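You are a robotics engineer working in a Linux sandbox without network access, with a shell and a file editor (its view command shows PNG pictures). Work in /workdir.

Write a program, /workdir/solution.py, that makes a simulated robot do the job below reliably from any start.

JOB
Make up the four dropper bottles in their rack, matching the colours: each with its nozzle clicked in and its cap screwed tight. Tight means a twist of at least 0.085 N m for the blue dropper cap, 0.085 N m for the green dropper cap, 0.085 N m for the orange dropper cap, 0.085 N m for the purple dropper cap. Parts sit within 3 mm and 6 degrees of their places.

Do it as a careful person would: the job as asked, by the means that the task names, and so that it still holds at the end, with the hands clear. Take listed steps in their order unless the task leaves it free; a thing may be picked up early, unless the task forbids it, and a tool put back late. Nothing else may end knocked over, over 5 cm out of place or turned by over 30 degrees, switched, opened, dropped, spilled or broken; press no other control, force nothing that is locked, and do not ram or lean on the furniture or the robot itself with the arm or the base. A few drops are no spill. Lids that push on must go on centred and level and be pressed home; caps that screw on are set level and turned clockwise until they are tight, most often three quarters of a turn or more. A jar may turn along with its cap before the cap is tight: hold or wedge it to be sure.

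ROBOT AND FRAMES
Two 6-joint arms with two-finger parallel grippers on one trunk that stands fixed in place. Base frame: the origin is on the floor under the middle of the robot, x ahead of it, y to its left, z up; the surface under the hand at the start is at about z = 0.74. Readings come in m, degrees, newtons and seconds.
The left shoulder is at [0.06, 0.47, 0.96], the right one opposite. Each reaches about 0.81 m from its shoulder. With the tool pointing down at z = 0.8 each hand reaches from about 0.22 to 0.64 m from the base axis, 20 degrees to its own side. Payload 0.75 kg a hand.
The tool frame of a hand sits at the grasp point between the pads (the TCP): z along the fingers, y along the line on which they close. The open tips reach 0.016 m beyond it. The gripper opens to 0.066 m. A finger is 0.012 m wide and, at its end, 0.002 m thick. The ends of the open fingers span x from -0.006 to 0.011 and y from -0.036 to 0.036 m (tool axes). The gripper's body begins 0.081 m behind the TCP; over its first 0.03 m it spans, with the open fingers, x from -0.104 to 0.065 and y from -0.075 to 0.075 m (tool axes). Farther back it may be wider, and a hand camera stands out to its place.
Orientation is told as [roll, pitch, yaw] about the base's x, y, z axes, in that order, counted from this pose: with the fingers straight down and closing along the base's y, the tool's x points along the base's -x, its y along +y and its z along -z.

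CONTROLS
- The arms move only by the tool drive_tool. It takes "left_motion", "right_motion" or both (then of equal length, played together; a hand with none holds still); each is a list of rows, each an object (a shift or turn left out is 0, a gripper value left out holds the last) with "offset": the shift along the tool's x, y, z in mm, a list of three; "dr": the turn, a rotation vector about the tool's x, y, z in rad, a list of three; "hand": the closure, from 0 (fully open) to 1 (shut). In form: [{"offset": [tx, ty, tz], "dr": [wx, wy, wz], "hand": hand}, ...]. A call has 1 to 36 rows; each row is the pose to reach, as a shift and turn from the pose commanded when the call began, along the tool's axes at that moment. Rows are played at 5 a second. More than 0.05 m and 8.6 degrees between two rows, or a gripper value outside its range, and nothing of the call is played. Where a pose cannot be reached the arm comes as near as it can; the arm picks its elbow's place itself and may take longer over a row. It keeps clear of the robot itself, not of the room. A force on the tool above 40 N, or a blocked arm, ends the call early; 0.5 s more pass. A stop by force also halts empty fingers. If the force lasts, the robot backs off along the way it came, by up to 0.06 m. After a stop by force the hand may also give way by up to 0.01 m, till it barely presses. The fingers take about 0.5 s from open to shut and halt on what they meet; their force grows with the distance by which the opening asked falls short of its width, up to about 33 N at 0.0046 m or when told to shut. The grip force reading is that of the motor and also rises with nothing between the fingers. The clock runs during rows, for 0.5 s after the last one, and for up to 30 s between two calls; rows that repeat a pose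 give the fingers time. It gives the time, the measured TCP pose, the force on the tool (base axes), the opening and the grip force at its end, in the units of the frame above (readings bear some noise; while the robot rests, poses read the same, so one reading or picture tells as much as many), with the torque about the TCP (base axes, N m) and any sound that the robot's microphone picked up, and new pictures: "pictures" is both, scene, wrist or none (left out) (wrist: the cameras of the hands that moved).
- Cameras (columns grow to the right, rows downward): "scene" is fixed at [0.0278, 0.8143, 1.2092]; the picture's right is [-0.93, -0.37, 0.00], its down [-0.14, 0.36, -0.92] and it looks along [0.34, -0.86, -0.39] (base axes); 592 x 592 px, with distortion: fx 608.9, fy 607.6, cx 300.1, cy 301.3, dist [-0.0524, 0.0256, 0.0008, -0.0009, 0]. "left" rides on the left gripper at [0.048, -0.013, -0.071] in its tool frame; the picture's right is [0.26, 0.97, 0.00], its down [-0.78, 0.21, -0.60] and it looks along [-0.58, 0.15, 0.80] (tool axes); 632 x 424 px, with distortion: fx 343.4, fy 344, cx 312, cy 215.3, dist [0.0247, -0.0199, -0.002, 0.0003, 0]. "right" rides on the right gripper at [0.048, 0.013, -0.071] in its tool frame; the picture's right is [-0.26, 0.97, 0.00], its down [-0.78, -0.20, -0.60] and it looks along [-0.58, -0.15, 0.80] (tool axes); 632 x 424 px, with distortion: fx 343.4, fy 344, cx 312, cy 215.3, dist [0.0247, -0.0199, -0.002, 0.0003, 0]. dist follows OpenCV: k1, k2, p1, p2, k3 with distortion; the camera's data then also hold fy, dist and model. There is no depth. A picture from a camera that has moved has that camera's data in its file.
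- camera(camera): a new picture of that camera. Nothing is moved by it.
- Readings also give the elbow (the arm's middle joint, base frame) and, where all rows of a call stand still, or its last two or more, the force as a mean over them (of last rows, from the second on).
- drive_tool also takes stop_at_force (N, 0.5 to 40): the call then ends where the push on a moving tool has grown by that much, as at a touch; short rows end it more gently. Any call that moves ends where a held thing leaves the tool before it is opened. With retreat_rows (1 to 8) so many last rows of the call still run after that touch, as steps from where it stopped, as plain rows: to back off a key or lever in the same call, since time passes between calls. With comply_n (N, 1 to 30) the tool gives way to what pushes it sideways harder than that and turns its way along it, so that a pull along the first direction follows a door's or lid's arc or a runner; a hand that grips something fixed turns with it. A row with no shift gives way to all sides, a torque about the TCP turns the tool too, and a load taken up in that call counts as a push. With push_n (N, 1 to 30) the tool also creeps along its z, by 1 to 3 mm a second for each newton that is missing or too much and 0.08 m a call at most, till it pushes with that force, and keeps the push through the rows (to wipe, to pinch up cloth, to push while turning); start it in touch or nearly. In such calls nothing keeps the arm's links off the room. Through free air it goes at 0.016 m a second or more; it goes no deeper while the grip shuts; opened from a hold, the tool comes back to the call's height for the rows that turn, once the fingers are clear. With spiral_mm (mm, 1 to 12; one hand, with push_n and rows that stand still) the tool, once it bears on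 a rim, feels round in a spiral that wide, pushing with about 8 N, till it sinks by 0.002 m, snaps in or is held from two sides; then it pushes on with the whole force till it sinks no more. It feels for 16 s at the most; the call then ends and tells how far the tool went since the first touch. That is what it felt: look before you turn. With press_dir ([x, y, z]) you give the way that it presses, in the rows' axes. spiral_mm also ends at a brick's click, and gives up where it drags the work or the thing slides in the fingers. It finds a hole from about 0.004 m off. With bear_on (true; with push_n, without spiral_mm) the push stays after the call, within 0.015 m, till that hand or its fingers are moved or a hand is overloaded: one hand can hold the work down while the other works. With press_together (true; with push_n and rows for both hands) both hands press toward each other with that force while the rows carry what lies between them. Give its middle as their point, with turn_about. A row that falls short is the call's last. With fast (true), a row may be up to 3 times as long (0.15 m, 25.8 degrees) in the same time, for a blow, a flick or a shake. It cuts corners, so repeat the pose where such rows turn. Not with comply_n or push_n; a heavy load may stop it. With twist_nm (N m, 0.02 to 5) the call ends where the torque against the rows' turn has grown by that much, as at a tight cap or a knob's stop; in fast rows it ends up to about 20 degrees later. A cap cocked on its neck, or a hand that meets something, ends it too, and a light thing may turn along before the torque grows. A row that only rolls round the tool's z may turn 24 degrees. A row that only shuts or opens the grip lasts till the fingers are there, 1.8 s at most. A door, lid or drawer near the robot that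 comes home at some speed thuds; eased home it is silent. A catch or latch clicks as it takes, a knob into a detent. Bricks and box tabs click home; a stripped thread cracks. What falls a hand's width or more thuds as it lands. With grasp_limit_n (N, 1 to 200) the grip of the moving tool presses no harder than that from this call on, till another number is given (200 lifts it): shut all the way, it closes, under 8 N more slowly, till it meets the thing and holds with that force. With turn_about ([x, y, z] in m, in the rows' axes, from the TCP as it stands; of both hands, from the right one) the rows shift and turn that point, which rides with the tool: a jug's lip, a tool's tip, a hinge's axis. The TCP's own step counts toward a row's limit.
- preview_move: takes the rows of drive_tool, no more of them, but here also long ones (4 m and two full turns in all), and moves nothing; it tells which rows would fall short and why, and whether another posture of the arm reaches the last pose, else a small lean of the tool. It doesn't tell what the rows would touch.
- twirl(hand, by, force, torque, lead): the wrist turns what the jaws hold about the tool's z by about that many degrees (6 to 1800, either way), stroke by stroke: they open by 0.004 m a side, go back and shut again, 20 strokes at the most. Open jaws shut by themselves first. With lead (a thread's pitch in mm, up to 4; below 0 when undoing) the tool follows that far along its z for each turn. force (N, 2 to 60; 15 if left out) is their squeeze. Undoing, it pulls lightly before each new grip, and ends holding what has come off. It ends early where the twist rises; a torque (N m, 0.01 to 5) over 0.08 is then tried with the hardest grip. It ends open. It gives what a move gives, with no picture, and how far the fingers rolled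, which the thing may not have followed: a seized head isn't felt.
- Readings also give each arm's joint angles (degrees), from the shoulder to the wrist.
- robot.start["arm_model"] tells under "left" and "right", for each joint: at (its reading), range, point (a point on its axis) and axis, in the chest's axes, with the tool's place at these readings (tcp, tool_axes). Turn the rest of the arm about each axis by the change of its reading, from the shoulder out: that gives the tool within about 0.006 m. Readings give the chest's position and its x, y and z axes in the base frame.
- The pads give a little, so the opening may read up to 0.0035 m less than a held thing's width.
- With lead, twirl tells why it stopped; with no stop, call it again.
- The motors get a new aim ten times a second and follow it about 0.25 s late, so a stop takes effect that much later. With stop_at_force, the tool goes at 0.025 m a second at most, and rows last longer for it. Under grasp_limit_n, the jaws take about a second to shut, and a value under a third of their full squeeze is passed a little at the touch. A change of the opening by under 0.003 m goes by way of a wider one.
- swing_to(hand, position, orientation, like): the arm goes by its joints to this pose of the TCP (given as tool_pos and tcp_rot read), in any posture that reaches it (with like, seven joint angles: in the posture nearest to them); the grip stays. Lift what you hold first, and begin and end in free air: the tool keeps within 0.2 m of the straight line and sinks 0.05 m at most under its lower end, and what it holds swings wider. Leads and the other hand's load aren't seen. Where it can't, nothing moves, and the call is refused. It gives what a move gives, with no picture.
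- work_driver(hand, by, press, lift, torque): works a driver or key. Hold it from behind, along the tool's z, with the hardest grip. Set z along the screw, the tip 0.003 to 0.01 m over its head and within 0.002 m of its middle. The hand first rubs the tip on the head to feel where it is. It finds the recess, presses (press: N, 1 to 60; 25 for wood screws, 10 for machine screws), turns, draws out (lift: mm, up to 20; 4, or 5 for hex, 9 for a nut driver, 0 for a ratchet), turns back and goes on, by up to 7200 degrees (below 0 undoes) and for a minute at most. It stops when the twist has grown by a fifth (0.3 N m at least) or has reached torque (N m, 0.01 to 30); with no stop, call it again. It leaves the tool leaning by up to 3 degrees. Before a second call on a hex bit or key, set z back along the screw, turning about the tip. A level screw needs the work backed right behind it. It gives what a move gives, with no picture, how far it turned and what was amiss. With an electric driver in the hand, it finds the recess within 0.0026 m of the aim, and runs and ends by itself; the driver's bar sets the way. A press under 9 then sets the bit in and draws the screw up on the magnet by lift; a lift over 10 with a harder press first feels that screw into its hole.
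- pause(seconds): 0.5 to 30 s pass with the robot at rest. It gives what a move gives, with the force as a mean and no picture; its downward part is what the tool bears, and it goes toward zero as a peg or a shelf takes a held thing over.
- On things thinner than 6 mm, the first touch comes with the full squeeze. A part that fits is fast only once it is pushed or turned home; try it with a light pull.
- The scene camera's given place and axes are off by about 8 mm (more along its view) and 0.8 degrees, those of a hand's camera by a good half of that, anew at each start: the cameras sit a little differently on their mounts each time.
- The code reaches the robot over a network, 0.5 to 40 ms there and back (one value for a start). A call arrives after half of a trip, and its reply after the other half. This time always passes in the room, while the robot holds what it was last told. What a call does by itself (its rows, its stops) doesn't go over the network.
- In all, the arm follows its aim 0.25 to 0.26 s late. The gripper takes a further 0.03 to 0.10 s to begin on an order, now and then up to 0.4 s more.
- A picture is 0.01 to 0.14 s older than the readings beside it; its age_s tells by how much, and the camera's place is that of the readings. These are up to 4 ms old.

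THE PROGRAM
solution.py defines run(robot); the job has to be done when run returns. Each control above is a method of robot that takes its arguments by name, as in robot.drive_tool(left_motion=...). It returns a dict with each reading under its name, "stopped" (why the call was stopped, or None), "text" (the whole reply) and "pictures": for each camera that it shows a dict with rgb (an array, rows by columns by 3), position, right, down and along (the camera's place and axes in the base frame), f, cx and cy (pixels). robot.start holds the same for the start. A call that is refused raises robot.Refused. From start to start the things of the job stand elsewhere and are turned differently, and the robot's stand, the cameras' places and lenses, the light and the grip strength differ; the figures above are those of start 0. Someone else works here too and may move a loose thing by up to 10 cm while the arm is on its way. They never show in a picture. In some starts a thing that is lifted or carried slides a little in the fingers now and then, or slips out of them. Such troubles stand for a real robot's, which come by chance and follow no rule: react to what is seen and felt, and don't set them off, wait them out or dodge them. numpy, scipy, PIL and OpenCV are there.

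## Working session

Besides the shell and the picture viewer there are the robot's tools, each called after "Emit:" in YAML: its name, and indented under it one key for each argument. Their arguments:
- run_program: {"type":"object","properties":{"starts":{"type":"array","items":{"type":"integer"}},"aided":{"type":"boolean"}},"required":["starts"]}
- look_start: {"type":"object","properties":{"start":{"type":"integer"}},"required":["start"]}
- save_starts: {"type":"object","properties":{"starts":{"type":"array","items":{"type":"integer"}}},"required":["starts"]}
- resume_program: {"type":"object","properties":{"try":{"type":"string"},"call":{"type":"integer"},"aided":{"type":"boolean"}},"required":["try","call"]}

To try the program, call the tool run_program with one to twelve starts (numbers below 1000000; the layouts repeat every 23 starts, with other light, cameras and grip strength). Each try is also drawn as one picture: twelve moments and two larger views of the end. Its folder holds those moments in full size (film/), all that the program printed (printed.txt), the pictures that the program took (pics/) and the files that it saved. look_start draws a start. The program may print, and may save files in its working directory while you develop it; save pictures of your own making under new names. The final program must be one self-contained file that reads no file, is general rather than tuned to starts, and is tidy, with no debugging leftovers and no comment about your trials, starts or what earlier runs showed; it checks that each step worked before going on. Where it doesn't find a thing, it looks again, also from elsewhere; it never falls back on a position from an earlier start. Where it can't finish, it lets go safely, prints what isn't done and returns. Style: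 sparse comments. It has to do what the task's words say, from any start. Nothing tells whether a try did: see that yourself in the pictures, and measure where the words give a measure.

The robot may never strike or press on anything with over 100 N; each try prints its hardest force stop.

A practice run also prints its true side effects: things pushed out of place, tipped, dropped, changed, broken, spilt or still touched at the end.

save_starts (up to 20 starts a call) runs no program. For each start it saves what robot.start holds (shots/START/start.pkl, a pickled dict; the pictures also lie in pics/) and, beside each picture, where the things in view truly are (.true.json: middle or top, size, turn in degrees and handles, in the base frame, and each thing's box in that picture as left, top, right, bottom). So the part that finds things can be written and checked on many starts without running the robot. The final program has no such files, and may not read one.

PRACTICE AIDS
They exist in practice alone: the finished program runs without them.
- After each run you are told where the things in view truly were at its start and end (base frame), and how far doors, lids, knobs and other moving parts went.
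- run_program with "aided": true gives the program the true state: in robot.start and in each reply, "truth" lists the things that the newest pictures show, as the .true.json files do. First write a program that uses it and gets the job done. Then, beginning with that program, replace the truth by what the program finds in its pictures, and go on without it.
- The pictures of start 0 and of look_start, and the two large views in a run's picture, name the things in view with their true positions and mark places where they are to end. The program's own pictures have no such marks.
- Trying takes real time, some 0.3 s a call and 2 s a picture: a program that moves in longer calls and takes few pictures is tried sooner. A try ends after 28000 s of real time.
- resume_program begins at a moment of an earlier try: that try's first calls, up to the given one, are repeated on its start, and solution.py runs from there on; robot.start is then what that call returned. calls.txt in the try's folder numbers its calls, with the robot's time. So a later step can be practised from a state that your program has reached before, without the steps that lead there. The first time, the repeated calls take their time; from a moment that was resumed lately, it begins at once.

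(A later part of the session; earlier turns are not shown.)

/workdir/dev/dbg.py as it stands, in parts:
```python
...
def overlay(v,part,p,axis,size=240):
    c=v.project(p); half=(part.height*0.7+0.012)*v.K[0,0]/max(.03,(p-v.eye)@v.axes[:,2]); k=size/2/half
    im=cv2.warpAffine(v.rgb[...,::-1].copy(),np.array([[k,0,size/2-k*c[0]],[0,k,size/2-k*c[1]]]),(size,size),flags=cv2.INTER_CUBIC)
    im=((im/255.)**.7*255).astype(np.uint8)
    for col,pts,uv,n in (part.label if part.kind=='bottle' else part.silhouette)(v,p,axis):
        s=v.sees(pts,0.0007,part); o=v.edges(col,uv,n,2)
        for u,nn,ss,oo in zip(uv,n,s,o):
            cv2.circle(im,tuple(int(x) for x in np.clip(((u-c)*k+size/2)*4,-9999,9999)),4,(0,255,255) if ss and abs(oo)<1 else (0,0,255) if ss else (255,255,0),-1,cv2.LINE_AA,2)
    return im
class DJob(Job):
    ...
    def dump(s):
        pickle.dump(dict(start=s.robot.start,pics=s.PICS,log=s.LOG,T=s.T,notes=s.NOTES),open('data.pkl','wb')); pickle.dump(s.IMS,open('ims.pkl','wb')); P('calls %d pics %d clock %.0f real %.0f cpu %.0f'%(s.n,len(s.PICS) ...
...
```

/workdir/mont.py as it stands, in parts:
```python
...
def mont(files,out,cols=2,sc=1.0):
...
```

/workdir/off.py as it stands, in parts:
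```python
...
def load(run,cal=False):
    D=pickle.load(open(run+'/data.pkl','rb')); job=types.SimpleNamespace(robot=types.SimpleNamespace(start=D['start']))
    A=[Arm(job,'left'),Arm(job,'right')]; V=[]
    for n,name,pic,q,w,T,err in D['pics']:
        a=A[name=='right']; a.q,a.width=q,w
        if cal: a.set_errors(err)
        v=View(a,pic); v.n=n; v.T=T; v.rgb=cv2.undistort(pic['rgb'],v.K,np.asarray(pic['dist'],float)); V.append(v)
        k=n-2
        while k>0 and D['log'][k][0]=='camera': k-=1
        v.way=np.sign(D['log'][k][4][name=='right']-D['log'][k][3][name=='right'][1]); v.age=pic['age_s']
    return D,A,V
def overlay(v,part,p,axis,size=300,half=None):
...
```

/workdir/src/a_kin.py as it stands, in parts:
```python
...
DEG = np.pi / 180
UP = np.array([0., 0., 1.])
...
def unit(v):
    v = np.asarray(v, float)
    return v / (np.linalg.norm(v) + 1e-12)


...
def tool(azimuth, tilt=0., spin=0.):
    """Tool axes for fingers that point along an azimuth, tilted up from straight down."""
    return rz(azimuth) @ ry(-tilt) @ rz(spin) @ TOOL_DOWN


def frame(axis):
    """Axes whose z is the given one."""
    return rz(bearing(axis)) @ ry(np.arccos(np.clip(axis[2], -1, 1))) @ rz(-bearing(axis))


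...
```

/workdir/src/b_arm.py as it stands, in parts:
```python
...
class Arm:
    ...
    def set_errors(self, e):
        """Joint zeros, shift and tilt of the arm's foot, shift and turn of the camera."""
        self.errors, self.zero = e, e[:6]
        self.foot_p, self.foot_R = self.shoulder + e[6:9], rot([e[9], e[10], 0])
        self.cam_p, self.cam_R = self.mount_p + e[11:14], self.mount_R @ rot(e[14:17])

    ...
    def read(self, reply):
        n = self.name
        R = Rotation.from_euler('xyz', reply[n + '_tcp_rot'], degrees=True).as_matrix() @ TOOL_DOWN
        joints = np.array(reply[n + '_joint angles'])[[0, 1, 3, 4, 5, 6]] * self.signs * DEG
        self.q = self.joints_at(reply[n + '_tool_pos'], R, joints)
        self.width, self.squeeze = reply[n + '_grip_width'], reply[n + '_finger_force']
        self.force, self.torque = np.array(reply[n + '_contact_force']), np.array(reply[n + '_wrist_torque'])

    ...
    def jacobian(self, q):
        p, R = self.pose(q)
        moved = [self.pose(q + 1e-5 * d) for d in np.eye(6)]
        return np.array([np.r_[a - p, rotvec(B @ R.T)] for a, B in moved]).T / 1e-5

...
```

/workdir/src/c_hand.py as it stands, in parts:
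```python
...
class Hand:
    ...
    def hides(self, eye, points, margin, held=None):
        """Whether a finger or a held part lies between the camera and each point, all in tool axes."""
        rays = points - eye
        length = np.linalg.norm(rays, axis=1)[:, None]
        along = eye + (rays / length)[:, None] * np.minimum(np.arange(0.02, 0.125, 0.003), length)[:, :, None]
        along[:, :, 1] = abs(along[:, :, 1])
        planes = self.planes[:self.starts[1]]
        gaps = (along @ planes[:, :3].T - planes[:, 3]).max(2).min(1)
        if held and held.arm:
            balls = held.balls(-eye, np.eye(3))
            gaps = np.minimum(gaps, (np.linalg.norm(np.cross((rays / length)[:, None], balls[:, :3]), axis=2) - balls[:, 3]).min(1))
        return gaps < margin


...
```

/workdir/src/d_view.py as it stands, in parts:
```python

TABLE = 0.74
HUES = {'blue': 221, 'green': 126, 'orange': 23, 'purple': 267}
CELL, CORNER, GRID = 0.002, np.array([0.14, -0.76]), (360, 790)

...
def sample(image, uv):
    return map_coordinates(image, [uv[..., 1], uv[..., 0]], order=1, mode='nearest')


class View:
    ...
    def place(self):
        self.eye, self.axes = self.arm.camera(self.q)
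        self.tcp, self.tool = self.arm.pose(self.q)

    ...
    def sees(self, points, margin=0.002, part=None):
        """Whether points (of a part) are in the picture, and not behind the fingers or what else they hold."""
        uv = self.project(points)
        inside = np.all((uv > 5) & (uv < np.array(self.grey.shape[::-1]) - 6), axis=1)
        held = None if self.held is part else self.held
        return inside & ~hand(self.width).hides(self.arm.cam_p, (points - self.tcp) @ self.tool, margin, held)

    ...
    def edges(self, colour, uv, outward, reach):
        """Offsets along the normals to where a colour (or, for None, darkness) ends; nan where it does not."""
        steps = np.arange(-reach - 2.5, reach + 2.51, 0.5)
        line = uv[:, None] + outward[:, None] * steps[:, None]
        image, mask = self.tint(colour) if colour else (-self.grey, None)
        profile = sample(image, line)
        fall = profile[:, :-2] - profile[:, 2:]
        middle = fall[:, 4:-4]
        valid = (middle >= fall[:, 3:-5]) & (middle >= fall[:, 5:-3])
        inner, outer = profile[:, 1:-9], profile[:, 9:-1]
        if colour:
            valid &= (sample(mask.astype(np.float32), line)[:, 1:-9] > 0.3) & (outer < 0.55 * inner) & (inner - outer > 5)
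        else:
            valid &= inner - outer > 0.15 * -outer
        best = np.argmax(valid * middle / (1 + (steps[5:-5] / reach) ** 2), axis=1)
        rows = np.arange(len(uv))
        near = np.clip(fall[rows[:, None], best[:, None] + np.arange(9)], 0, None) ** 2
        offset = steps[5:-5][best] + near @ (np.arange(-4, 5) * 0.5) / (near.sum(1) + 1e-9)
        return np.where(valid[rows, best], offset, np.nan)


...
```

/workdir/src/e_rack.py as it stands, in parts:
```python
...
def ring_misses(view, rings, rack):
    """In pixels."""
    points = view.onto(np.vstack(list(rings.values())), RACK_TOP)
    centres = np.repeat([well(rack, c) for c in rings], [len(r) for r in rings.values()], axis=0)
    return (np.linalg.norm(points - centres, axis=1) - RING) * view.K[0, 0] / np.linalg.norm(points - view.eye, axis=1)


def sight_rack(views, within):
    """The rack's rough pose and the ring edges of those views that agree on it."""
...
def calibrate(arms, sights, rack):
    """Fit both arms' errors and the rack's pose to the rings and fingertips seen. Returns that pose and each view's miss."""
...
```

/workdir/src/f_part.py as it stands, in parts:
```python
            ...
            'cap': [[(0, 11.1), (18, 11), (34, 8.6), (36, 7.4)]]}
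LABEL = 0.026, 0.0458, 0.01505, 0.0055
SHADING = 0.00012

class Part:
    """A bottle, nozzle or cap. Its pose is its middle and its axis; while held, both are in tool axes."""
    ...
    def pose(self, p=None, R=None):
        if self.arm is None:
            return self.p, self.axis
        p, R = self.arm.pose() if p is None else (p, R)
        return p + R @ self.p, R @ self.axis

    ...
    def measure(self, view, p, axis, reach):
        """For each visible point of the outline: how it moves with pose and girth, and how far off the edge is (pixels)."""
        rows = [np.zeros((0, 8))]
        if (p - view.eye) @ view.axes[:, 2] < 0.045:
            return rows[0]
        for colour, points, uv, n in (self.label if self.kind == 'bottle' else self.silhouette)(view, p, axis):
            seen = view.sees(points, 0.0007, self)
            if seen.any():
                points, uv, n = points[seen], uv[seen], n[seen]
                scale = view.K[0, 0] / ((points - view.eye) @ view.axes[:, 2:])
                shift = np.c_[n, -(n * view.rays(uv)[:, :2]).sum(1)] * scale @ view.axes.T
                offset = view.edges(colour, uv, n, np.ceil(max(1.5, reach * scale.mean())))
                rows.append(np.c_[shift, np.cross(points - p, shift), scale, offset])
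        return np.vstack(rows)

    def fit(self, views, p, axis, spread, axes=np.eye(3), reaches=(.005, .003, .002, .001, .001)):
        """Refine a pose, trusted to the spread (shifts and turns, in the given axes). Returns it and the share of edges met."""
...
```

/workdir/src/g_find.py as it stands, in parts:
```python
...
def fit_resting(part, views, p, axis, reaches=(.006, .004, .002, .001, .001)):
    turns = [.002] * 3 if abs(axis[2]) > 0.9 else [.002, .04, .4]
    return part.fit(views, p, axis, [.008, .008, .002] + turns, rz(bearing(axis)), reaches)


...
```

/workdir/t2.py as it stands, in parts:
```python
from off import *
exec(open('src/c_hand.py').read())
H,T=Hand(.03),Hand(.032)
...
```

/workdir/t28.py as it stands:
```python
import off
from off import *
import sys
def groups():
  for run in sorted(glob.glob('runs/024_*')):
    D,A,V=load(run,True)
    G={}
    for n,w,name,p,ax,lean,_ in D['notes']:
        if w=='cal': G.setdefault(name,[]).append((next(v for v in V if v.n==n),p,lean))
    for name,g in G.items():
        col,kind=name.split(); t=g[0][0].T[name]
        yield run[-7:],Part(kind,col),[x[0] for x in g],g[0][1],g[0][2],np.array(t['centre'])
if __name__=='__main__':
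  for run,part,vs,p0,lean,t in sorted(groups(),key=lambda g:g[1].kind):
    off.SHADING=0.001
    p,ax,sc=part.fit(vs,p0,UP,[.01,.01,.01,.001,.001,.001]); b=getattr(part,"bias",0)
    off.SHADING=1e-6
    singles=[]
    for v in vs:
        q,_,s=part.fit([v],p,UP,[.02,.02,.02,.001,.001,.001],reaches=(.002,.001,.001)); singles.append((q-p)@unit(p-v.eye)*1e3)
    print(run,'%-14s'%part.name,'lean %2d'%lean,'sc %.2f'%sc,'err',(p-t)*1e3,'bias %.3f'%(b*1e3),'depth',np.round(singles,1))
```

```bash
cd /workdir; cat > t29.py <<'E'
import off
from off import *
from t28 import groups
# image-plane residuals per view vs joint travel direction
rows={}
for run,part,vs,p0,lean,t in groups():
    off.SHADING=0.0003
    p,ax,sc=part.fit(vs,p0,UP,[.01,.01,.01,.001,.001,.001])
    if sc<.3: continue
    s=''
    for v in vs:
        sight=unit(p-v.eye); F=frame(sight)
        q,_,sc=part.fit([v],p,UP,[.02,.02,.00001,.001,.001,.001],F,reaches=(.003,.002,.001,.001))
        d=(q-p)@v.tool*1e3
        s+=' (%4.1f %4.1f)'%(d[0],d[1])
        rows.setdefault((run,v.arm.name),[]).append((part.name,v,q,F))
    if run[-2:] in('13','t1'): print(run,v.arm.name[0],'%-14s'%part.name,s)
pickle.dump({k:[(n,v.q,v.eye,q,F,v.arm.jacobian(v.q),v.tcp,v.n) for n,v,q,F in r] for k,r in rows.items()},open('v/bl.pkl','wb'))
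E
python t29.py; cat > t30.py <<'E'
from off import *
R=pickle.load(open('v/bl.pkl','rb'))
for (run,name),r in R.items():
    D=pickle.load(open(glob.glob('runs/024*'+run+'/data.pkl')[0],'rb')); i=name=='right'
    Q=np.array([l[4][i] for l in D['log']]); way=np.zeros(6); W=[]
    for k in range(len(Q)):
        d=Q[k]-Q[k-1] if k else np.zeros(6); way=np.where(abs(d)>0.1*DEG,np.sign(d),way); W.append(way)
    names=sorted({x[0] for x in r}); A=[];b=[]
    for n,q,eye,p,F,J,tcp,k in r:
        Jp=J[:3]+np.cross(J[3:].T,p-tcp).T
        for a in F.T[:2]:
            row=np.zeros(3*len(names)+6); j=names.index(n); row[3*j:3*j+3]=a; row[-6:]=a@Jp*W[k-1]*DEG; A.append(row); b.append(a@p)
    A,b=np.array(A),np.array(b)
    x0=np.linalg.lstsq(A[:,:-6],b,rcond=None)[0]; x=np.linalg.lstsq(A,b,rcond=None)[0]
    print(run,name,len(r),'rms %.2f -> %.2f'%(np.std(b-A[:,:-6]@x0)*1e3,np.std(b-A@x)*1e3),'half backlash deg',x[-6:],'dz',(x[2:-6:3]-x0[2::3])*1e3)
E
python t30.py
```

```text
_start1 l green nozzle    ( 0.0  0.1) (-0.1 -0.1) ( 0.2  0.0) (-0.1  0.0) ( 0.2 -0.0) (-0.2  0.0) ( 0.1 -0.1)
_start1 r purple nozzle   ( 0.1  0.3) (-0.1 -0.0) (-0.1 -0.1) ( 0.1 -0.1) (-0.0 -0.1) (-0.0  0.0) (-0.1 -0.0)
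_start1 r blue nozzle     ( 0.1 -0.2) ( 0.0 -0.1) ( 0.0  0.0) ( 0.0 -0.0) (-0.1 -0.0) (-0.1  0.1) ( 0.0  0.1)
_start1 l orange bottle   ( 0.1  0.1) (-0.6  0.1) ( 0.3  0.0) (-0.1 -0.2) ( 0.1  0.0) (-0.1 -0.1) (-0.1 -0.0)
_start1 l blue bottle     ( 0.3 -0.1) (-0.4  0.0) (-0.1  0.0) (-0.2  0.1) ( 0.2  0.2) ( 0.0 -0.2) (-0.1 -0.1)
_start1 r green cap       ( 0.3 -0.0) (-0.0  0.3) ( 0.0 -0.0) ( 0.1 -0.1) ( 0.0 -0.2) (-0.1  0.1)
_start1 r orange cap      (-0.0 -0.1) (-0.1  0.1) ( 0.3  0.1) (-0.0  0.1) (-0.0 -0.2) (-0.0 -0.0)
start13 r green nozzle    ( 0.2  0.2) ( 0.4  0.0) (-0.2  0.1) (-0.5 -0.2) (-0.2  0.1) (-0.2 -0.4) ( 0.4  0.1)
start13 l purple nozzle   ( 0.1  0.1) ( 0.0  0.1) (-0.2 -0.5) ( 0.4  0.1) (-0.0  0.9) (-0.1 -0.1) (-0.1 -0.1)
start13 l blue nozzle     ( 0.3  0.2) (-0.0  0.2) ( 0.0  0.2) (-0.9 -0.2) ( 0.3  0.1) ( 0.0 -0.5) (-0.3 -0.1)
start13 l orange bottle   ( 0.5 -0.3) (-0.7  0.4) ( 0.5 -0.1) (-0.7 -0.4) ( 0.2  0.7) ( 0.1 -0.3) (-0.1 -0.0)
start13 l blue bottle     ( 0.3  0.4) ( 0.1  0.0) ( 0.9  0.2) (-0.7 -0.9) ( 0.1  0.5) (-0.2 -0.8) (-0.2  0.0)
start13 r green cap       (-0.0  0.4) ( 0.1  0.2) ( 0.5  0.2) (-0.7 -0.0) ( 0.2 -0.2) (-0.1 -0.4)
start13 r orange cap      (-0.1 -0.2) ( 0.2  0.1) ( 0.3  0.0) (-0.4  0.2) (-0.1  0.2) ( 0.0 -0.7)
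_start1 left 21 rms 0.14 -> 0.12 half backlash deg [ 0.   -0.01  0.01  0.01 -0.01  0.12] dz [0.33 0.09 0.34]
_start1 right 26 rms 0.12 -> 0.11 half backlash deg [-0.01 -0.01 -0.01 -0.01 -0.01 -0.04] dz [-0.26 -0.31 -0.15 -0.11]
start13 right 19 rms 0.30 -> 0.24 half backlash deg [ 0.02 -0.02 -0.   -0.05 -0.03 -0.29] dz [1.03 0.91 0.76]
start13 left 28 rms 0.33 -> 0.30 half backlash deg [ 0.03 -0.03 -0.01 -0.01 -0.02  0.07] dz [1.03 0.66 0.8  0.54]
start18 right 14 rms 0.31 -> 0.26 half backlash deg [ 0.01 -0.01  0.01 -0.11 -0.03  0.24] dz [1.2  0.88]
start18 left 27 rms 0.31 -> 0.27 half backlash deg [ 0.02 -0.02  0.    0.02 -0.03 -0.15] dz [1.3  0.88 1.14 0.73]
_start9 right 13 rms 0.17 -> 0.15 half backlash deg [ 0.01 -0.    0.01 -0.02 -0.01 -0.3 ] dz [0.63 0.6 ]
_start9 left 20 rms 0.21 -> 0.18 half backlash deg [ 0.01 -0.01  0.    0.   -0.05  0.16] dz [0.99 0.69 1.05]
```

```bash
cd /workdir; python - <<'E'
s=open('src/c_hand.py').read()
s=s.replace("        along[:, :, 1] = abs(along[:, :, 1])\n","        along[:, :, 1] = abs(along[:, :, 1]) - 0.001 - 0.08 * np.maximum(0, 0.014 - along[:, :, 2])\n")
open('src/c_hand.py','w').write(s)
s=open('src/f_part.py').read()
s=s.replace("0.01505, 0.0055","0.01505, 0.00559").replace("view.sees(points, 0.0007, self)","view.sees(points, 0.0004, self)")
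open('src/f_part.py','w').write(s)
s=open('src/g_find.py').read()
s=s.replace("[.008, .008, .002] + turns","[.008, .008, .0012] + turns")
open('src/g_find.py','w').write(s)
E
sed -i 's/0.0007,part/0.0004,part/' off.py dev/dbg.py
cat > t31.py <<'E'
import off,sys
from off import *
from mont import mont
ims=[]
for run in sys.argv[1:]:
  D,A,V=load(glob.glob('runs/'+run+'*')[0],True)
  for n,w,name,p,ax,sc,T in D['notes']:
    if not name or 'nozzle' not in name and w!='home': continue
    col,kind=name.split(); part=Part(kind,col); t=np.array(T[name]['centre'])
    v=next((v for v in V if v.n==n),None)
    if w=='hover':
        q,ax,s=fit_resting(part,[v],np.r_[p[:2],t[2]],UP); hov=q; print(n,w,name,(q-t)*1e3,'%.2f b %.2f'%(s,part.bias*1e3))
    if w=='gripped':
        a=V[0].arm if 0 else next(v for v in V if v.n>n).arm; tp,R=a.pose(D['log'][n-1-(D['pics'][0][0]-1-next(i for i,l in enumerate(D['log']) if l[0]=='camera'))][4][a.name=='right']); loc=((hov-tp)@R*[1,0,1],unit(UP@R*[1,0,1]))
    if w=='held':
        q,ax,s=part.fit([v],v.tcp+v.tool@loc[0],v.tool@loc[1],[.001,.0004,.001,.02,.04,.02],v.tool); held=q-t
        print(n,w,name,(q-t)*1e3,'%.2f b %.2f'%(s,part.bias*1e3),'moved',((q-v.tcp)@v.tool-loc[0])*1e3,'tilt %.1f'%(np.arccos(ax[2])/DEG),T[name]['tilt']); ims.append(overlay(v,part,q,ax))
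    if w=='home' and kind=='bottle':
        q,ax,s=part.fit([v],np.r_[p[:2],0.78],UP,[.005,.005,.0012,.01,.01,.01]); print(n,w,name,(q-t)*1e3,'%.2f b %.2f'%(s,part.bias*1e3),'   REL',(held-(q-t))*1e3 if 'held' in dir() else '')
mont(ims,'v/m.png',4)
E
python t31.py 023
```

```text
Traceback (most recent call last):
  File "/workdir/t31.py", line 6, in <module>
    D,A,V=load(glob.glob('runs/'+run+'*')[0],True)
          ~~~~^^^^^^^^^^^^^^^^^^^^^^^^^^^^^^^^^^^^
  File "/workdir/off.py", line 14, in load
    while k>0 and D['log'][k][0]=='camera': k-=1
                  ~~~~~~~~^^^
IndexError: list index out of range
```

```bash
cd /workdir; python - <<'E'
s=open('off.py').read()
a=s.index("        k=n-2\n"); b=s.index("    return D,A,V")
s=s[:a]+s[b:]
s=s.replace("    return D,A,V","    D['n0']=D['pics'][0][0]-1-next(i for i,l in enumerate(D['log']) if l[0]=='camera')\n    return D,A,V")
open('off.py','w').write(s)
s=open('t31.py').read()
s=s.replace("n-1-(D['pics'][0][0]-1-next(i for i,l in enumerate(D['log']) if l[0]=='camera'))","n-1-D['n0']")
open('t31.py','w').write(s)
E
python t31.py 023
```

```text
241 hover green nozzle [ 1.17  0.92 -0.49] 0.92 b -0.09
248 held green nozzle [ 2.07  0.64 -2.15] 0.27 b -0.29 moved [-1.45 -0.69  1.33] tilt 0.2 1
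248 home green bottle [-1.47  1.69  1.42] 0.85 b -0.05    REL [ 3.54 -1.05 -3.57]
277 hover orange nozzle [-0.34  3.14 -1.19] 0.92 b -0.12
289 held orange nozzle [1.58 1.24 0.03] 0.70 b -0.02 moved [ 0.48 -0.24  0.04] tilt 1.0 1
289 home orange bottle [-0.14  2.98  1.19] 0.71 b -0.02    REL [ 1.72 -1.73 -1.16]
315 hover purple nozzle [-0.02  3.35 -0.48] 0.92 b -0.06
323 held purple nozzle [0.45 3.82 0.19] 0.50 b -0.07 moved [-0.32  0.27  0.6 ] tilt 2.8 1
323 home purple bottle [-1.05  2.04  1.15] 0.61 b 0.07    REL [ 1.5   1.78 -0.96]
361 hover blue nozzle [ 0.57  2.43 -1.41] 0.87 b -0.16
371 held blue nozzle [ 1.02  1.96 -0.8 ] 0.65 b -0.27 moved [-0.63 -0.03  0.97] tilt 1.6 1
371 home blue bottle [-1.79  2.22  0.29] 0.91 b 0.02    REL [ 2.81 -0.26 -1.09]
```

View /workdir/v/m.png

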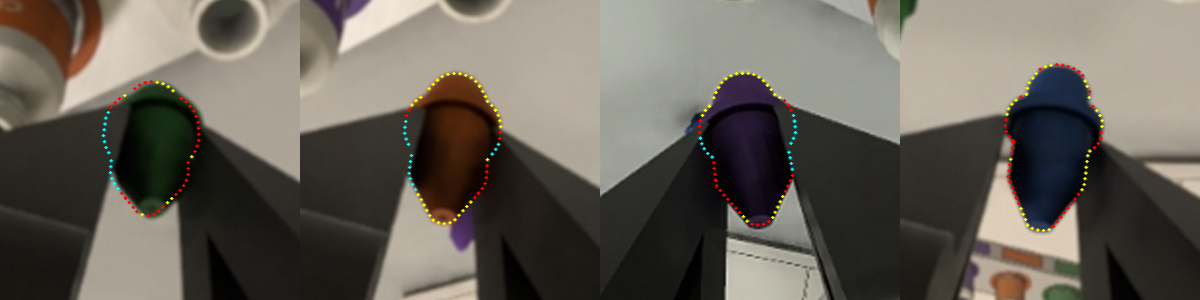

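```bash
cd /workdir; cp src/d_view.py old/d_view_tint.py; python - <<'E'
s=open('src/d_view.py').read()
a=s.index("        image, mask = self.tint(colour) if colour"); b=s.index("        best = np.argmax(valid")
s=s[:a]+'''        grey, inner, outer = sample(self.grey, line), np.s_[:, 1:-9], np.s_[:, 9:-1]
        fall = grey[:, 2:] - grey[:, :-2]
        if colour:
            tint, mask = [sample(image, line) for image in self.tint(colour)]
            rich, fall = tint / (grey + 10), np.hypot(LW * fall, np.maximum(0, tint[:, :-2] - tint[:, 2:]))
            valid = (np.maximum(mask[:, :-10], mask[inner]) > 0.3) & (rich[outer] < 0.5 * rich[inner])
        else:
            valid = grey[inner] < 0.85 * grey[outer]
        middle = fall[:, 4:-4]
        valid &= (middle >= fall[:, 3:-5]) & (middle >= fall[:, 5:-3])
'''+s[b:]
s=s.replace("order=1, mode='nearest')","output=np.float32, order=1, mode='nearest')")
s=s.replace("TABLE = 0.74\n","TABLE = 0.74\nLW = 1.\n")
open('src/d_view.py','w').write(s)
E
cat > t32.py <<'E'
import off
from off import *
from t28 import groups
G=list(groups())
for lw in (0,0.5,1,2):
  off.LW=lw; res={}
  for run,part,vs,p0,lean,t in G:
    off.SHADING=0.001
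    p,ax,sc=part.fit(vs,p0,UP,[.01,.01,.01,.001,.001,.001])
    if sc<.3: continue
    off.SHADING=1e-6
    f=[part.fit([v],p,UP,[.02,.02,.02,.001,.001,.001],reaches=(.002,.001,.001)) for v in vs]
    d=[(q[0]-p)@unit(p-v.eye)*1e3 for q,v in zip(f,vs)]
    res.setdefault(part.kind,[]).append((np.mean(d),np.std(d),np.mean([q[0][2]-t[2] for q in f])*1e3,np.mean([q[2] for q in f])))
  for k,r in res.items():
    r=np.array(r); print(lw,'%-6s'%k,'depth',r[:,0].round(1),'std in %.2f'%r[:,1].mean(),'score %.2f'%r[:,3].mean(),'\n          z err',r[:,2].round(1))
E
python t32.py
```

```text
0 nozzle depth [ 1.9  2.3  2.8 -3.2 -0.3 -1.1 -2.6 -0.7 -0.3 -2.1] std in 0.93 score 0.90 
          z err [-0.9 -2.7 -1.8  1.2 -1.4 -0.3  0.8 -2.3 -2.1  0.2]
0 bottle depth [-1.3 -0.5 -4.3 -3.9 -1.6 -3.3 -2.3 -1.6] std in 0.66 score 0.90 
          z err [1.9 2.1 0.9 0.8 2.  1.4 1.5 1.3]
0 cap    depth [ 2.7  1.9 -0.8 -1.7 -2.1  1.2  0.4] std in 0.34 score 0.87 
          z err [-1.4 -0.4  2.3  1.  -0.6 -0.9 -1. ]
0.5 nozzle depth [ 0.6  0.5  1.8 -4.5 -1.7 -1.6 -3.7 -2.6 -3.8 -1.6] std in 0.51 score 0.91 
          z err [-0.3 -1.2 -1.   1.9 -0.3  0.1  1.7 -1.1  0.1 -0.2]
0.5 bottle depth [-1.3 -0.5 -4.2 -4.1 -1.6 -3.3 -2.3 -1.6] std in 0.67 score 0.90 
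          z err [1.9 2.3 0.9 0.9 2.  1.4 1.5 1.3]
0.5 cap    depth [ 1.6  1.7 -1.1 -2.  -2.9  0.2  0.1] std in 0.25 score 0.87 
          z err [-0.7 -0.3  2.5  1.2 -0.1 -0.3 -0.8]
1 nozzle depth [ 0.3 -0.6  1.  -4.8 -2.3 -2.1 -4.1 -3.2 -4.1 -0.9] std in 0.46 score 0.91 
          z err [-0.1 -0.4 -0.3  2.1  0.2  0.6  2.2 -0.7  0.3 -0.8]
1 bottle depth [-1.3 -0.5 -4.2 -4.2 -1.7 -3.3 -2.3 -1.6] std in 0.68 score 0.90 
          z err [1.9 2.3 1.  1.  2.1 1.4 1.5 1.4]
1 cap    depth [ 1.3  1.4 -1.1 -2.2 -3.   0.2 -0.1] std in 0.28 score 0.86 
          z err [-0.4 -0.1  2.5  1.4 -0.  -0.3 -0.6]
2 nozzle depth [ 0.2 -1.2  0.3 -5.  -2.8 -2.6 -4.4 -3.5 -4.3 -0.5] std in 0.48 score 0.91 
          z err [-0.   0.2  0.2  2.2  0.6  0.9  2.4 -0.4  0.4 -0.9]
2 bottle depth [-1.3 -0.5 -4.2 -4.2 -1.6 -3.3 -2.2 -1.6] std in 0.69 score 0.89 
          z err [2.  2.4 1.  1.  2.1 1.5 1.5 1.4]
2 cap    depth [ 1.3  1.  -0.9 -2.4 -3.   0.2 -0.3] std in 0.39 score 0.85 
          z err [-0.3  0.1  2.4  1.6 -0.  -0.4 -0.5]
```

```bash
cd /workdir; sed -i '/^LW = 1.$/d; s/LW \* fall/0.7 * fall/' src/d_view.py; sed -i 's/0.00559/0.00566/; s/SHADING = 0.00012/SHADING = 0.00008/' src/f_part.py; python t31.py 023; cat t13.py | head -30
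```

```text
241 hover green nozzle [ 0.98  1.12 -0.2 ] 0.92 b -0.02
248 held green nozzle [ 1.57  1.66 -0.65] 0.49 b -0.00 moved [-0.94 -0.28 -0.02] tilt 0.8 1
248 home green bottle [-1.25  1.67  0.76] 0.86 b -0.06    REL [ 2.82 -0.01 -1.41]
277 hover orange nozzle [-0.28  3.11 -1.38] 0.92 b -0.07
289 held orange nozzle [ 1.76  1.1  -0.18] 0.75 b 0.00 moved [ 0.33 -0.2   0.12] tilt 0.5 1
289 home orange bottle [-0.05  2.8   0.84] 0.69 b -0.05    REL [ 1.81 -1.69 -1.02]
315 hover purple nozzle [-0.16  3.28 -0.44] 0.92 b -0.00
323 held purple nozzle [0.17 3.55 0.81] 0.59 b 0.01 moved [-0.33  0.3  -0.02] tilt 1.0 1
323 home purple bottle [-1.    2.14  1.02] 0.61 b 0.01    REL [ 1.17  1.41 -0.21]
361 hover blue nozzle [ 0.35  2.72 -1.34] 0.92 b -0.05
371 held blue nozzle [ 0.14  2.19 -0.11] 0.81 b -0.05 moved [-0.55 -0.18  0.15] tilt 0.6 1
371 home blue bottle [-1.48  2.23 -0.05] 0.91 b -0.02    REL [ 1.62 -0.04 -0.05]
from off import *
import sys,os
def calib(run):
    D,A,V=load(run); f=run+'/cal.pkl'
    if not os.path.exists(f):
        rack,S=sight_rack(V,0.07); rack,rms=calibrate(A,S,rack); pickle.dump((rack,[a.errors for a in A]),open(f,'wb'))
    rack,E=pickle.load(open(f,'rb'))
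    for a,e in zip(A,E): a.set_errors(e)
    for v in V: v.place()
    return D,A,V,rack
RUNS=['runs/017_start22']+['runs/018_start%d'%s for s in (3,6,12,17,20)]
def tpose(t):
    y=t['yaw']*DEG; k=t['tilt']*DEG
    return np.array(t['centre']),np.array([np.sin(k)*np.cos(y),np.sin(k)*np.sin(y),np.cos(k)])
if __name__=='__main__':
  import time
  for run in RUNS:
    D,A,V,rack=calib(run); r=D['T']['dropper rack']; print(run,(rack[:2]-r['centre'][:2])*1e3,rack[2]/DEG-r['yaw']); t0=time.time()
    for kind in PROFILES:
        s=''
        for c in HUES:
            t=D['T'][c+' '+kind]; p,ax=tpose(t); P=Part(kind,c)
            if 20<t['tilt']<160: continue
            vs=sorted([v for v in V if v.sees(P.beads[0][:,None]*ax+p,0.008).all()],key=lambda v:norm(v.eye-p))[:8]
            q,a,sc=P.fit(vs,p,ax,[.01,.01,.01,.001,.001,.001]); s+=' %d %s %.2f |'%(len(vs),((q-p)*1e3).round(1),sc)
        print('  ',kind,s)
    print(time.time()-t0)
```

```bash
cd /workdir; cat > t33.py <<'E'
import off,sys
from off import *
for run in ['runs/024_start1','runs/024_start13','runs/024_start18','runs/024_start9']:
    s=''
    for ring in (0.0212,0.0214,0.0216):
        off.RING=ring
        D,A,V=load(run); n=min(x[0] for x in D['notes']); V=[v for v in V if v.n<n]
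        rack,S=sight_rack(V,0.07); rack,rms=calibrate(A,S,rack); t=D['T']['dropper rack']
        s+=' | %.3f %s'%(np.median(rms),((rack[:2]-t['centre'][:2])*1e3).round(1))
    print(run,s)
E
python t33.py; cat t17.py
```

```text
runs/024_start1  | 0.305 [-1.5 -3.9] | 0.292 [-1.4 -3.3] | 0.399 [-1.3 -2.7]
runs/024_start13  | 0.819 [ 8.5 -0.2] | 0.735 [ 9.5 -0.3] | 0.761 [10.6 -0.4]
runs/024_start18  | 0.601 [ 0.3 -2.9] | 0.545 [ 1.9 -3.2] | 0.613 [ 3.5 -3.5]
runs/024_start9  | 0.375 [-6.6  1.8] | 0.368 [-6.1  1.7] | 0.421 [-5.7  1.5]
from t13 import *
from mont import mont
import time
ims=[]
for run in RUNS:
    D,A,V,rack=calib(run); t0=time.time(); G=chart_trays(V); t1=time.time(); Lf=chart_leaflet(V); t2=time.time()
    G[within_box(rack,rack[2],RACK_SIZE)>0]=RACK_TOP
    if Lf is not None: G=np.maximum(G,Lf)
    im=cv2.applyColorMap((np.clip((G-TABLE)/0.3,0,1)**0.35*255).astype(np.uint8),cv2.COLORMAP_JET)
    l=D['T']['leaflet']; c=np.array([[a*l['size'][0]/2,b*l['size'][1]/2,0] for a,b in((1,1),(1,-1),(-1,-1),(-1,1))])@rz(l['yaw']*DEG).T+l['centre']
    cv2.polylines(im,[np.array(cell_of(c)).T[:,::-1].astype(np.int32)],True,(255,255,255)); s=''
    for col in HUES:
        F={p.kind:p for p in search(V,col,PROFILES,G)}
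        for k in PROFILES:
            p,ax=tpose(D['T'][col+' '+k])
            if k not in F: s+=' MISSING %s %s'%(col,k); continue
            f=F[k]; s+=' %s%s %.0f/%.0f/%.2f'%(col[0],k[0],norm(f.p-p)*1e3,np.degrees(np.arccos(np.clip(f.axis[2],-1,1))),f.score); cv2.circle(im,tuple(int(x) for x in cell_of(f.p)[::-1]),4,(255,255,255))
    print(run[-7:],'%.1f %.1f %.1f'%(t1-t0,t2-t1,time.time()-t2),s); ims.append(im)
mont(ims,'v/m.png',2,0.9)
```

```bash
cd /workdir; cat > t34.py <<'E'
import off,sys
from off import *
def levers(q):
    h=np.array([0.6*c[1][2]+0.4*c[2][2] for c in map(chain,q+1e-5*np.eye(7,6))]); return (h[:6]-h[6])/1e-5
for run in ['runs/024_start13','runs/024_start18','runs/024_start9']:
    D,A,V=load(run); n=min(x[0] for x in D['notes']); V=[v for v in V if v.n<n]
    rack,S=sight_rack(V,0.07); rack,rms=calibrate(A,S,rack); t=D['T']['dropper rack']
    Q=np.array([l[4] for l in D['log']]); W=np.zeros_like(Q)
    for k in range(1,len(Q)): d=Q[k]-Q[k-1]; W[k]=np.where(abs(d)>0.2*DEG,np.sign(d),W[k-1])
    for v,_ in S: v.q0=v.q.copy(); v.lev=levers(v.q); v.way=W[v.n-1][int(v.arm.name=='right')]
    spread=np.r_[np.array([1,1,1,2.5,1.5,2.5])*DEG,.004,.004,.006,[.3*DEG]*2,[.005]*3,[.4*DEG]*3]
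    E0=[a.errors.copy() for a in A]; keep=rms<3*np.median(rms)
    for name in ['none','flex','gear','ecc','backlash','focal','all']:
        def f(x,ret=False):
            for i,a in enumerate(A): a.set_errors(x[3+17*i:20+17*i]*spread)
            out=[]
            for (v,r),k in zip(S,keep):
                if not k: continue
                e=x[37:].reshape(2,-1)[int(v.arm.name=='right')]
                dq={'flex':lambda:e[:6]*v.lev*3*DEG,'gear':lambda:e[:6]*v.q0*0.01,'ecc':lambda:(e[:6]*np.sin(v.q0)+e[6:12]*np.cos(v.q0))*.5*DEG,'backlash':lambda:e[:6]*v.way*.2*DEG,
                    'all':lambda:e[:6]*v.lev*3*DEG+e[6:12]*v.way*.2*DEG}.get(name,lambda:0)()
                v.q=v.q0+dq; v.place()
                if name=='focal': r={c:(u+[e[1]*.01,e[2]*.01,0])*[1+e[0]*.01,1+e[0]*.01,1] for c,u in r.items()}
                out.append(ring_misses(v,r,rack+x[:3]*.01))
            return out if ret else np.r_[np.concatenate(out),x[3:]]
        m={'none':1,'focal':3,'ecc':12,'all':12}.get(name,6)
        x=least_squares(f,np.r_[0,0,0,E0[0]/spread,E0[1]/spread,np.zeros(2*m)],max_nfev=8).x
        print(run[-7:],'%-8s'%name,'rms %.3f'%np.median([np.std(m) for m in f(x,True)]),((rack[:2]+x[:2]*.01-t['centre'][:2])*1e3).round(1),x[37:].round(1))
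E
timeout 560 python t34.py
```

```text
start13 none     rms 0.539 [10.   0.2] [0. 0.]
start13 flex     rms 0.373 [9.8 0.8] [-0.  -0.6  1.1  2.4  1.9  0.  -0.  -0.3  0.4 -3.4  0.1  0. ]
start13 gear     rms 0.382 [14.5  4. ] [-1.5  1.   0.5 -0.6 -0.2 -0.   0.4  0.9  0.6 -1.4 -0.6  0.3]
start13 ecc      rms 0.255 [15.7  1. ] [-0.7  0.2 -2.1  0.5  4.2  0.  -1.3  0.8 -1.4  1.2  0.1 -0.4 -1.8  0.4  1.7 -1.2 -1.7  0.7 -0.4  0.1  0.8 -1.5 -0.   0.1]
start13 backlash rms 0.357 [ 9.9 -1.5] [-1.   2.2  2.4 -0.4  1.1 -0.1 -0.1 -0.  -0.6 -0.6 -0.4 -0.7]
start13 focal    rms 0.513 [11.2 -0.9] [-3.3  0.4 -1.3  0.4 -1.3 -1.2]
start13 all      rms 0.268 [ 8.5 -0.2] [ 0.  -0.3  1.5 -0.   1.6  0.  -0.7  0.5  0.2  0.7 -0.3 -0.5  0.   0.5 -0.1 -1.4  0.5  0.  -0.1  0.4 -0.1 -0.5 -0.2 -0.8]
start18 none     rms 0.408 [ 2.  -2.3] [0. 0.]
start18 flex     rms 0.374 [ 1.4 -2.5] [ 0.  -0.2  0.7 -2.5 -1.9  0.  -0.   0.1 -0.6  0.9  1.2  0. ]
start18 gear     rms 0.365 [ 1.4 -0.9] [-0.3 -0.3 -0.4 -0.3 -0.2 -0.1  0.4 -0.7 -0.4 -0.7 -0.4  0. ]
start18 ecc      rms 0.354 [ 3.  -1.4] [-0.   0.2  1.2 -0.1 -1.6 -0.3 -1.1  0.   0.2 -0.1 -0.3 -0.4  1.1  0.8 -0.  -0.6  0.4  0.2 -0.5  1.6 -0.3 -0.2  0.4 -0.3]
start18 backlash rms 0.228 [ 1.4 -1.3] [ 0.1 -0.4 -0.4 -0.6 -0.2 -0.6 -0.2 -0.8 -1.2 -0.5 -0.7 -0.4]
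start18 focal    rms 0.427 [ 1.4 -2.4] [-0.6 -1.2 -0.7 -1.4 -0.2  0. ]
start18 all      rms 0.211 [ 1.3 -1. ] [ 0.   0.  -0.8 -0.7  0.2 -0.   0.  -0.2 -0.3 -0.6 -0.2 -0.7  0.  -0.2  1.6  0.3 -0.4  0.  -0.1 -0.9 -1.3 -0.4 -0.8 -0.3]
_start9 none     rms 0.332 [-6.3  1.4] [0. 0.]
_start9 flex     rms 0.276 [-6.   0.7] [ 0.   0.1 -0.7 -0.8  0.5 -0.   0.  -0.4  0.1 -0.9 -0.9  0. ]
_start9 gear     rms 0.226 [-7.   2.8] [ 0.8  0.5  0.3 -0.3  0.1 -0.   1.   0.9  0.3 -0.3 -0.4 -0.1]
_start9 ecc      rms 0.194 [-6.8  2.3] [ 0.5  0.  -0.2 -0.2  1.  -0.1  0.3 -0.5 -0.2  0.3 -0.  -0.3  0.4  0.9  0.  -0.4 -0.5 -0.3 -0.9 -0.3 -0.2  0.7  0.3 -0.1]
_start9 backlash rms 0.265 [-7.6  1.9] [-0.3 -0.1  0.1 -0.   0.2 -0.6  0.2 -0.6 -0.3 -0.4  0.1 -0.2]
_start9 focal    rms 0.321 [-5.9  1.2] [-0.7 -0.4  0.3 -0.5  0.3  0.8]
_start9 all      rms 0.174 [-7.5  1.1] [ 0.   0.3 -0.6 -0.8  0.  -0.  -0.2  0.1 -0.  -0.2  0.1 -0.5 -0.  -0.4  0.2  0.1 -0.5 -0.   0.2 -0.7 -0.2 -0.4  0.1 -0.2]
```

```bash
cd /workdir; cat > t35.py <<'E'
from off import *
for run in sorted(glob.glob('runs/024*')):
    D=pickle.load(open(run+'/data.pkl','rb')); L=D['log']
    ages=np.array([p[2]['age_s'] for p in D['pics']])
    d=[(L[k-1][0],L[k][2].get('clock',np.nan)-L[k-1][2]['clock'] if 'clock' in L[k-1][2] else np.nan,np.abs(np.array(L[k][4])-np.array(L[k-1][4])).max()/DEG) for k in range(1,len(L)) if L[k][0]=='camera']
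    print(run,'age',ages.min(),ages.mean().round(3),ages.max(),L[2][2].keys() if run[-1]=='1' else '')
    # motion of the idle arm during the next call tells how much it had still to go
    rest=[]
    for k in range(1,len(L)-1):
        for i,nm in enumerate(('left','right')):
            if L[k][0]=='swing_to' and L[k][1]['hand']==nm:
                j=k+1
                while j<len(L) and L[j][0]=='camera': j+=1
                if j<len(L) and L[j][1].get('hand',nm)!=nm: rest.append((L[j][4][i]-L[k][4][i])/DEG)
    print(np.array(rest).round(2))
    D,A,V=load(run); print('cam-read q diff',np.abs([v.q-p[3] for v,p in zip(V,D['pics'])]).mean(0)/DEG)
E
python t35.py
```

```text
runs/024_start1 age 0.019 0.038 0.056 dict_keys(['stopped', 'clock', 'left_tool_pos', 'left_tcp_rot', 'left_contact_force', 'left_wrist_torque', 'left_grip_width', 'left_finger_force', 'left_joint angles', 'left_elbow', 'right_tool_pos', 'right_tcp_rot', 'right_contact_force', 'right_wrist_torque', 'right_grip_width', 'right_finger_force', 'right_joint angles', 'right_elbow', 'chest position', 'chest axes'])
[[ 0.05 -0.01  0.07 -0.   -0.05  0.05]
 [ 0.45 -0.04  0.12 -0.1   0.02  0.04]
 [ 0.04 -0.02  0.02 -0.1   0.19  0.03]
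 [-0.04 -0.11  0.04  0.01  0.06 -0.14]
 [ 0.01  0.04 -0.11 -0.    0.17  0.01]]
cam-read q diff [0.04 0.08 0.09 0.08 0.07 0.07]
runs/024_start13 age 0.097 0.113 0.13 
[[-0.01  0.    0.05  0.    0.05 -0.01]
 [-0.05 -0.07  0.1   0.    0.06 -0.05]
 [-0.02  0.02 -0.    0.01  0.08 -0.22]
 [-0.05 -0.01  0.06  0.    0.05 -0.05]
 [ 0.02 -0.2   0.23 -0.   -0.03  0.02]]
cam-read q diff [0.04 0.06 0.1  0.05 0.08 0.07]
runs/024_start18 age 0.089 0.106 0.122 
[[-0.   -0.    0.07  0.    0.03 -0.  ]
 [-0.01 -0.04  0.18  0.01 -0.04 -0.11]
 [ 0.06 -0.03  0.09 -0.01  0.03  0.16]
 [-0.04  0.03  0.06  0.01  0.1  -0.14]
 [-0.04 -0.05  0.03  0.    0.01 -0.04]]
cam-read q diff [0.04 0.06 0.1  0.06 0.06 0.07]
runs/024_start9 age 0.061 0.079 0.094 
[[ 0.12 -0.11  0.16 -0.11  0.05  0.12]
 [-0.06 -0.16  0.1   0.01  0.06 -0.16]
 [ 0.03 -0.09  0.12 -0.    0.07  0.03]
 [-0.08  0.04 -0.11 -0.    0.27  0.02]
 [ 0.11 -0.03  0.06 -0.    0.07  0.01]]
cam-read q diff [0.06 0.07 0.13 0.04 0.08 0.09]
```

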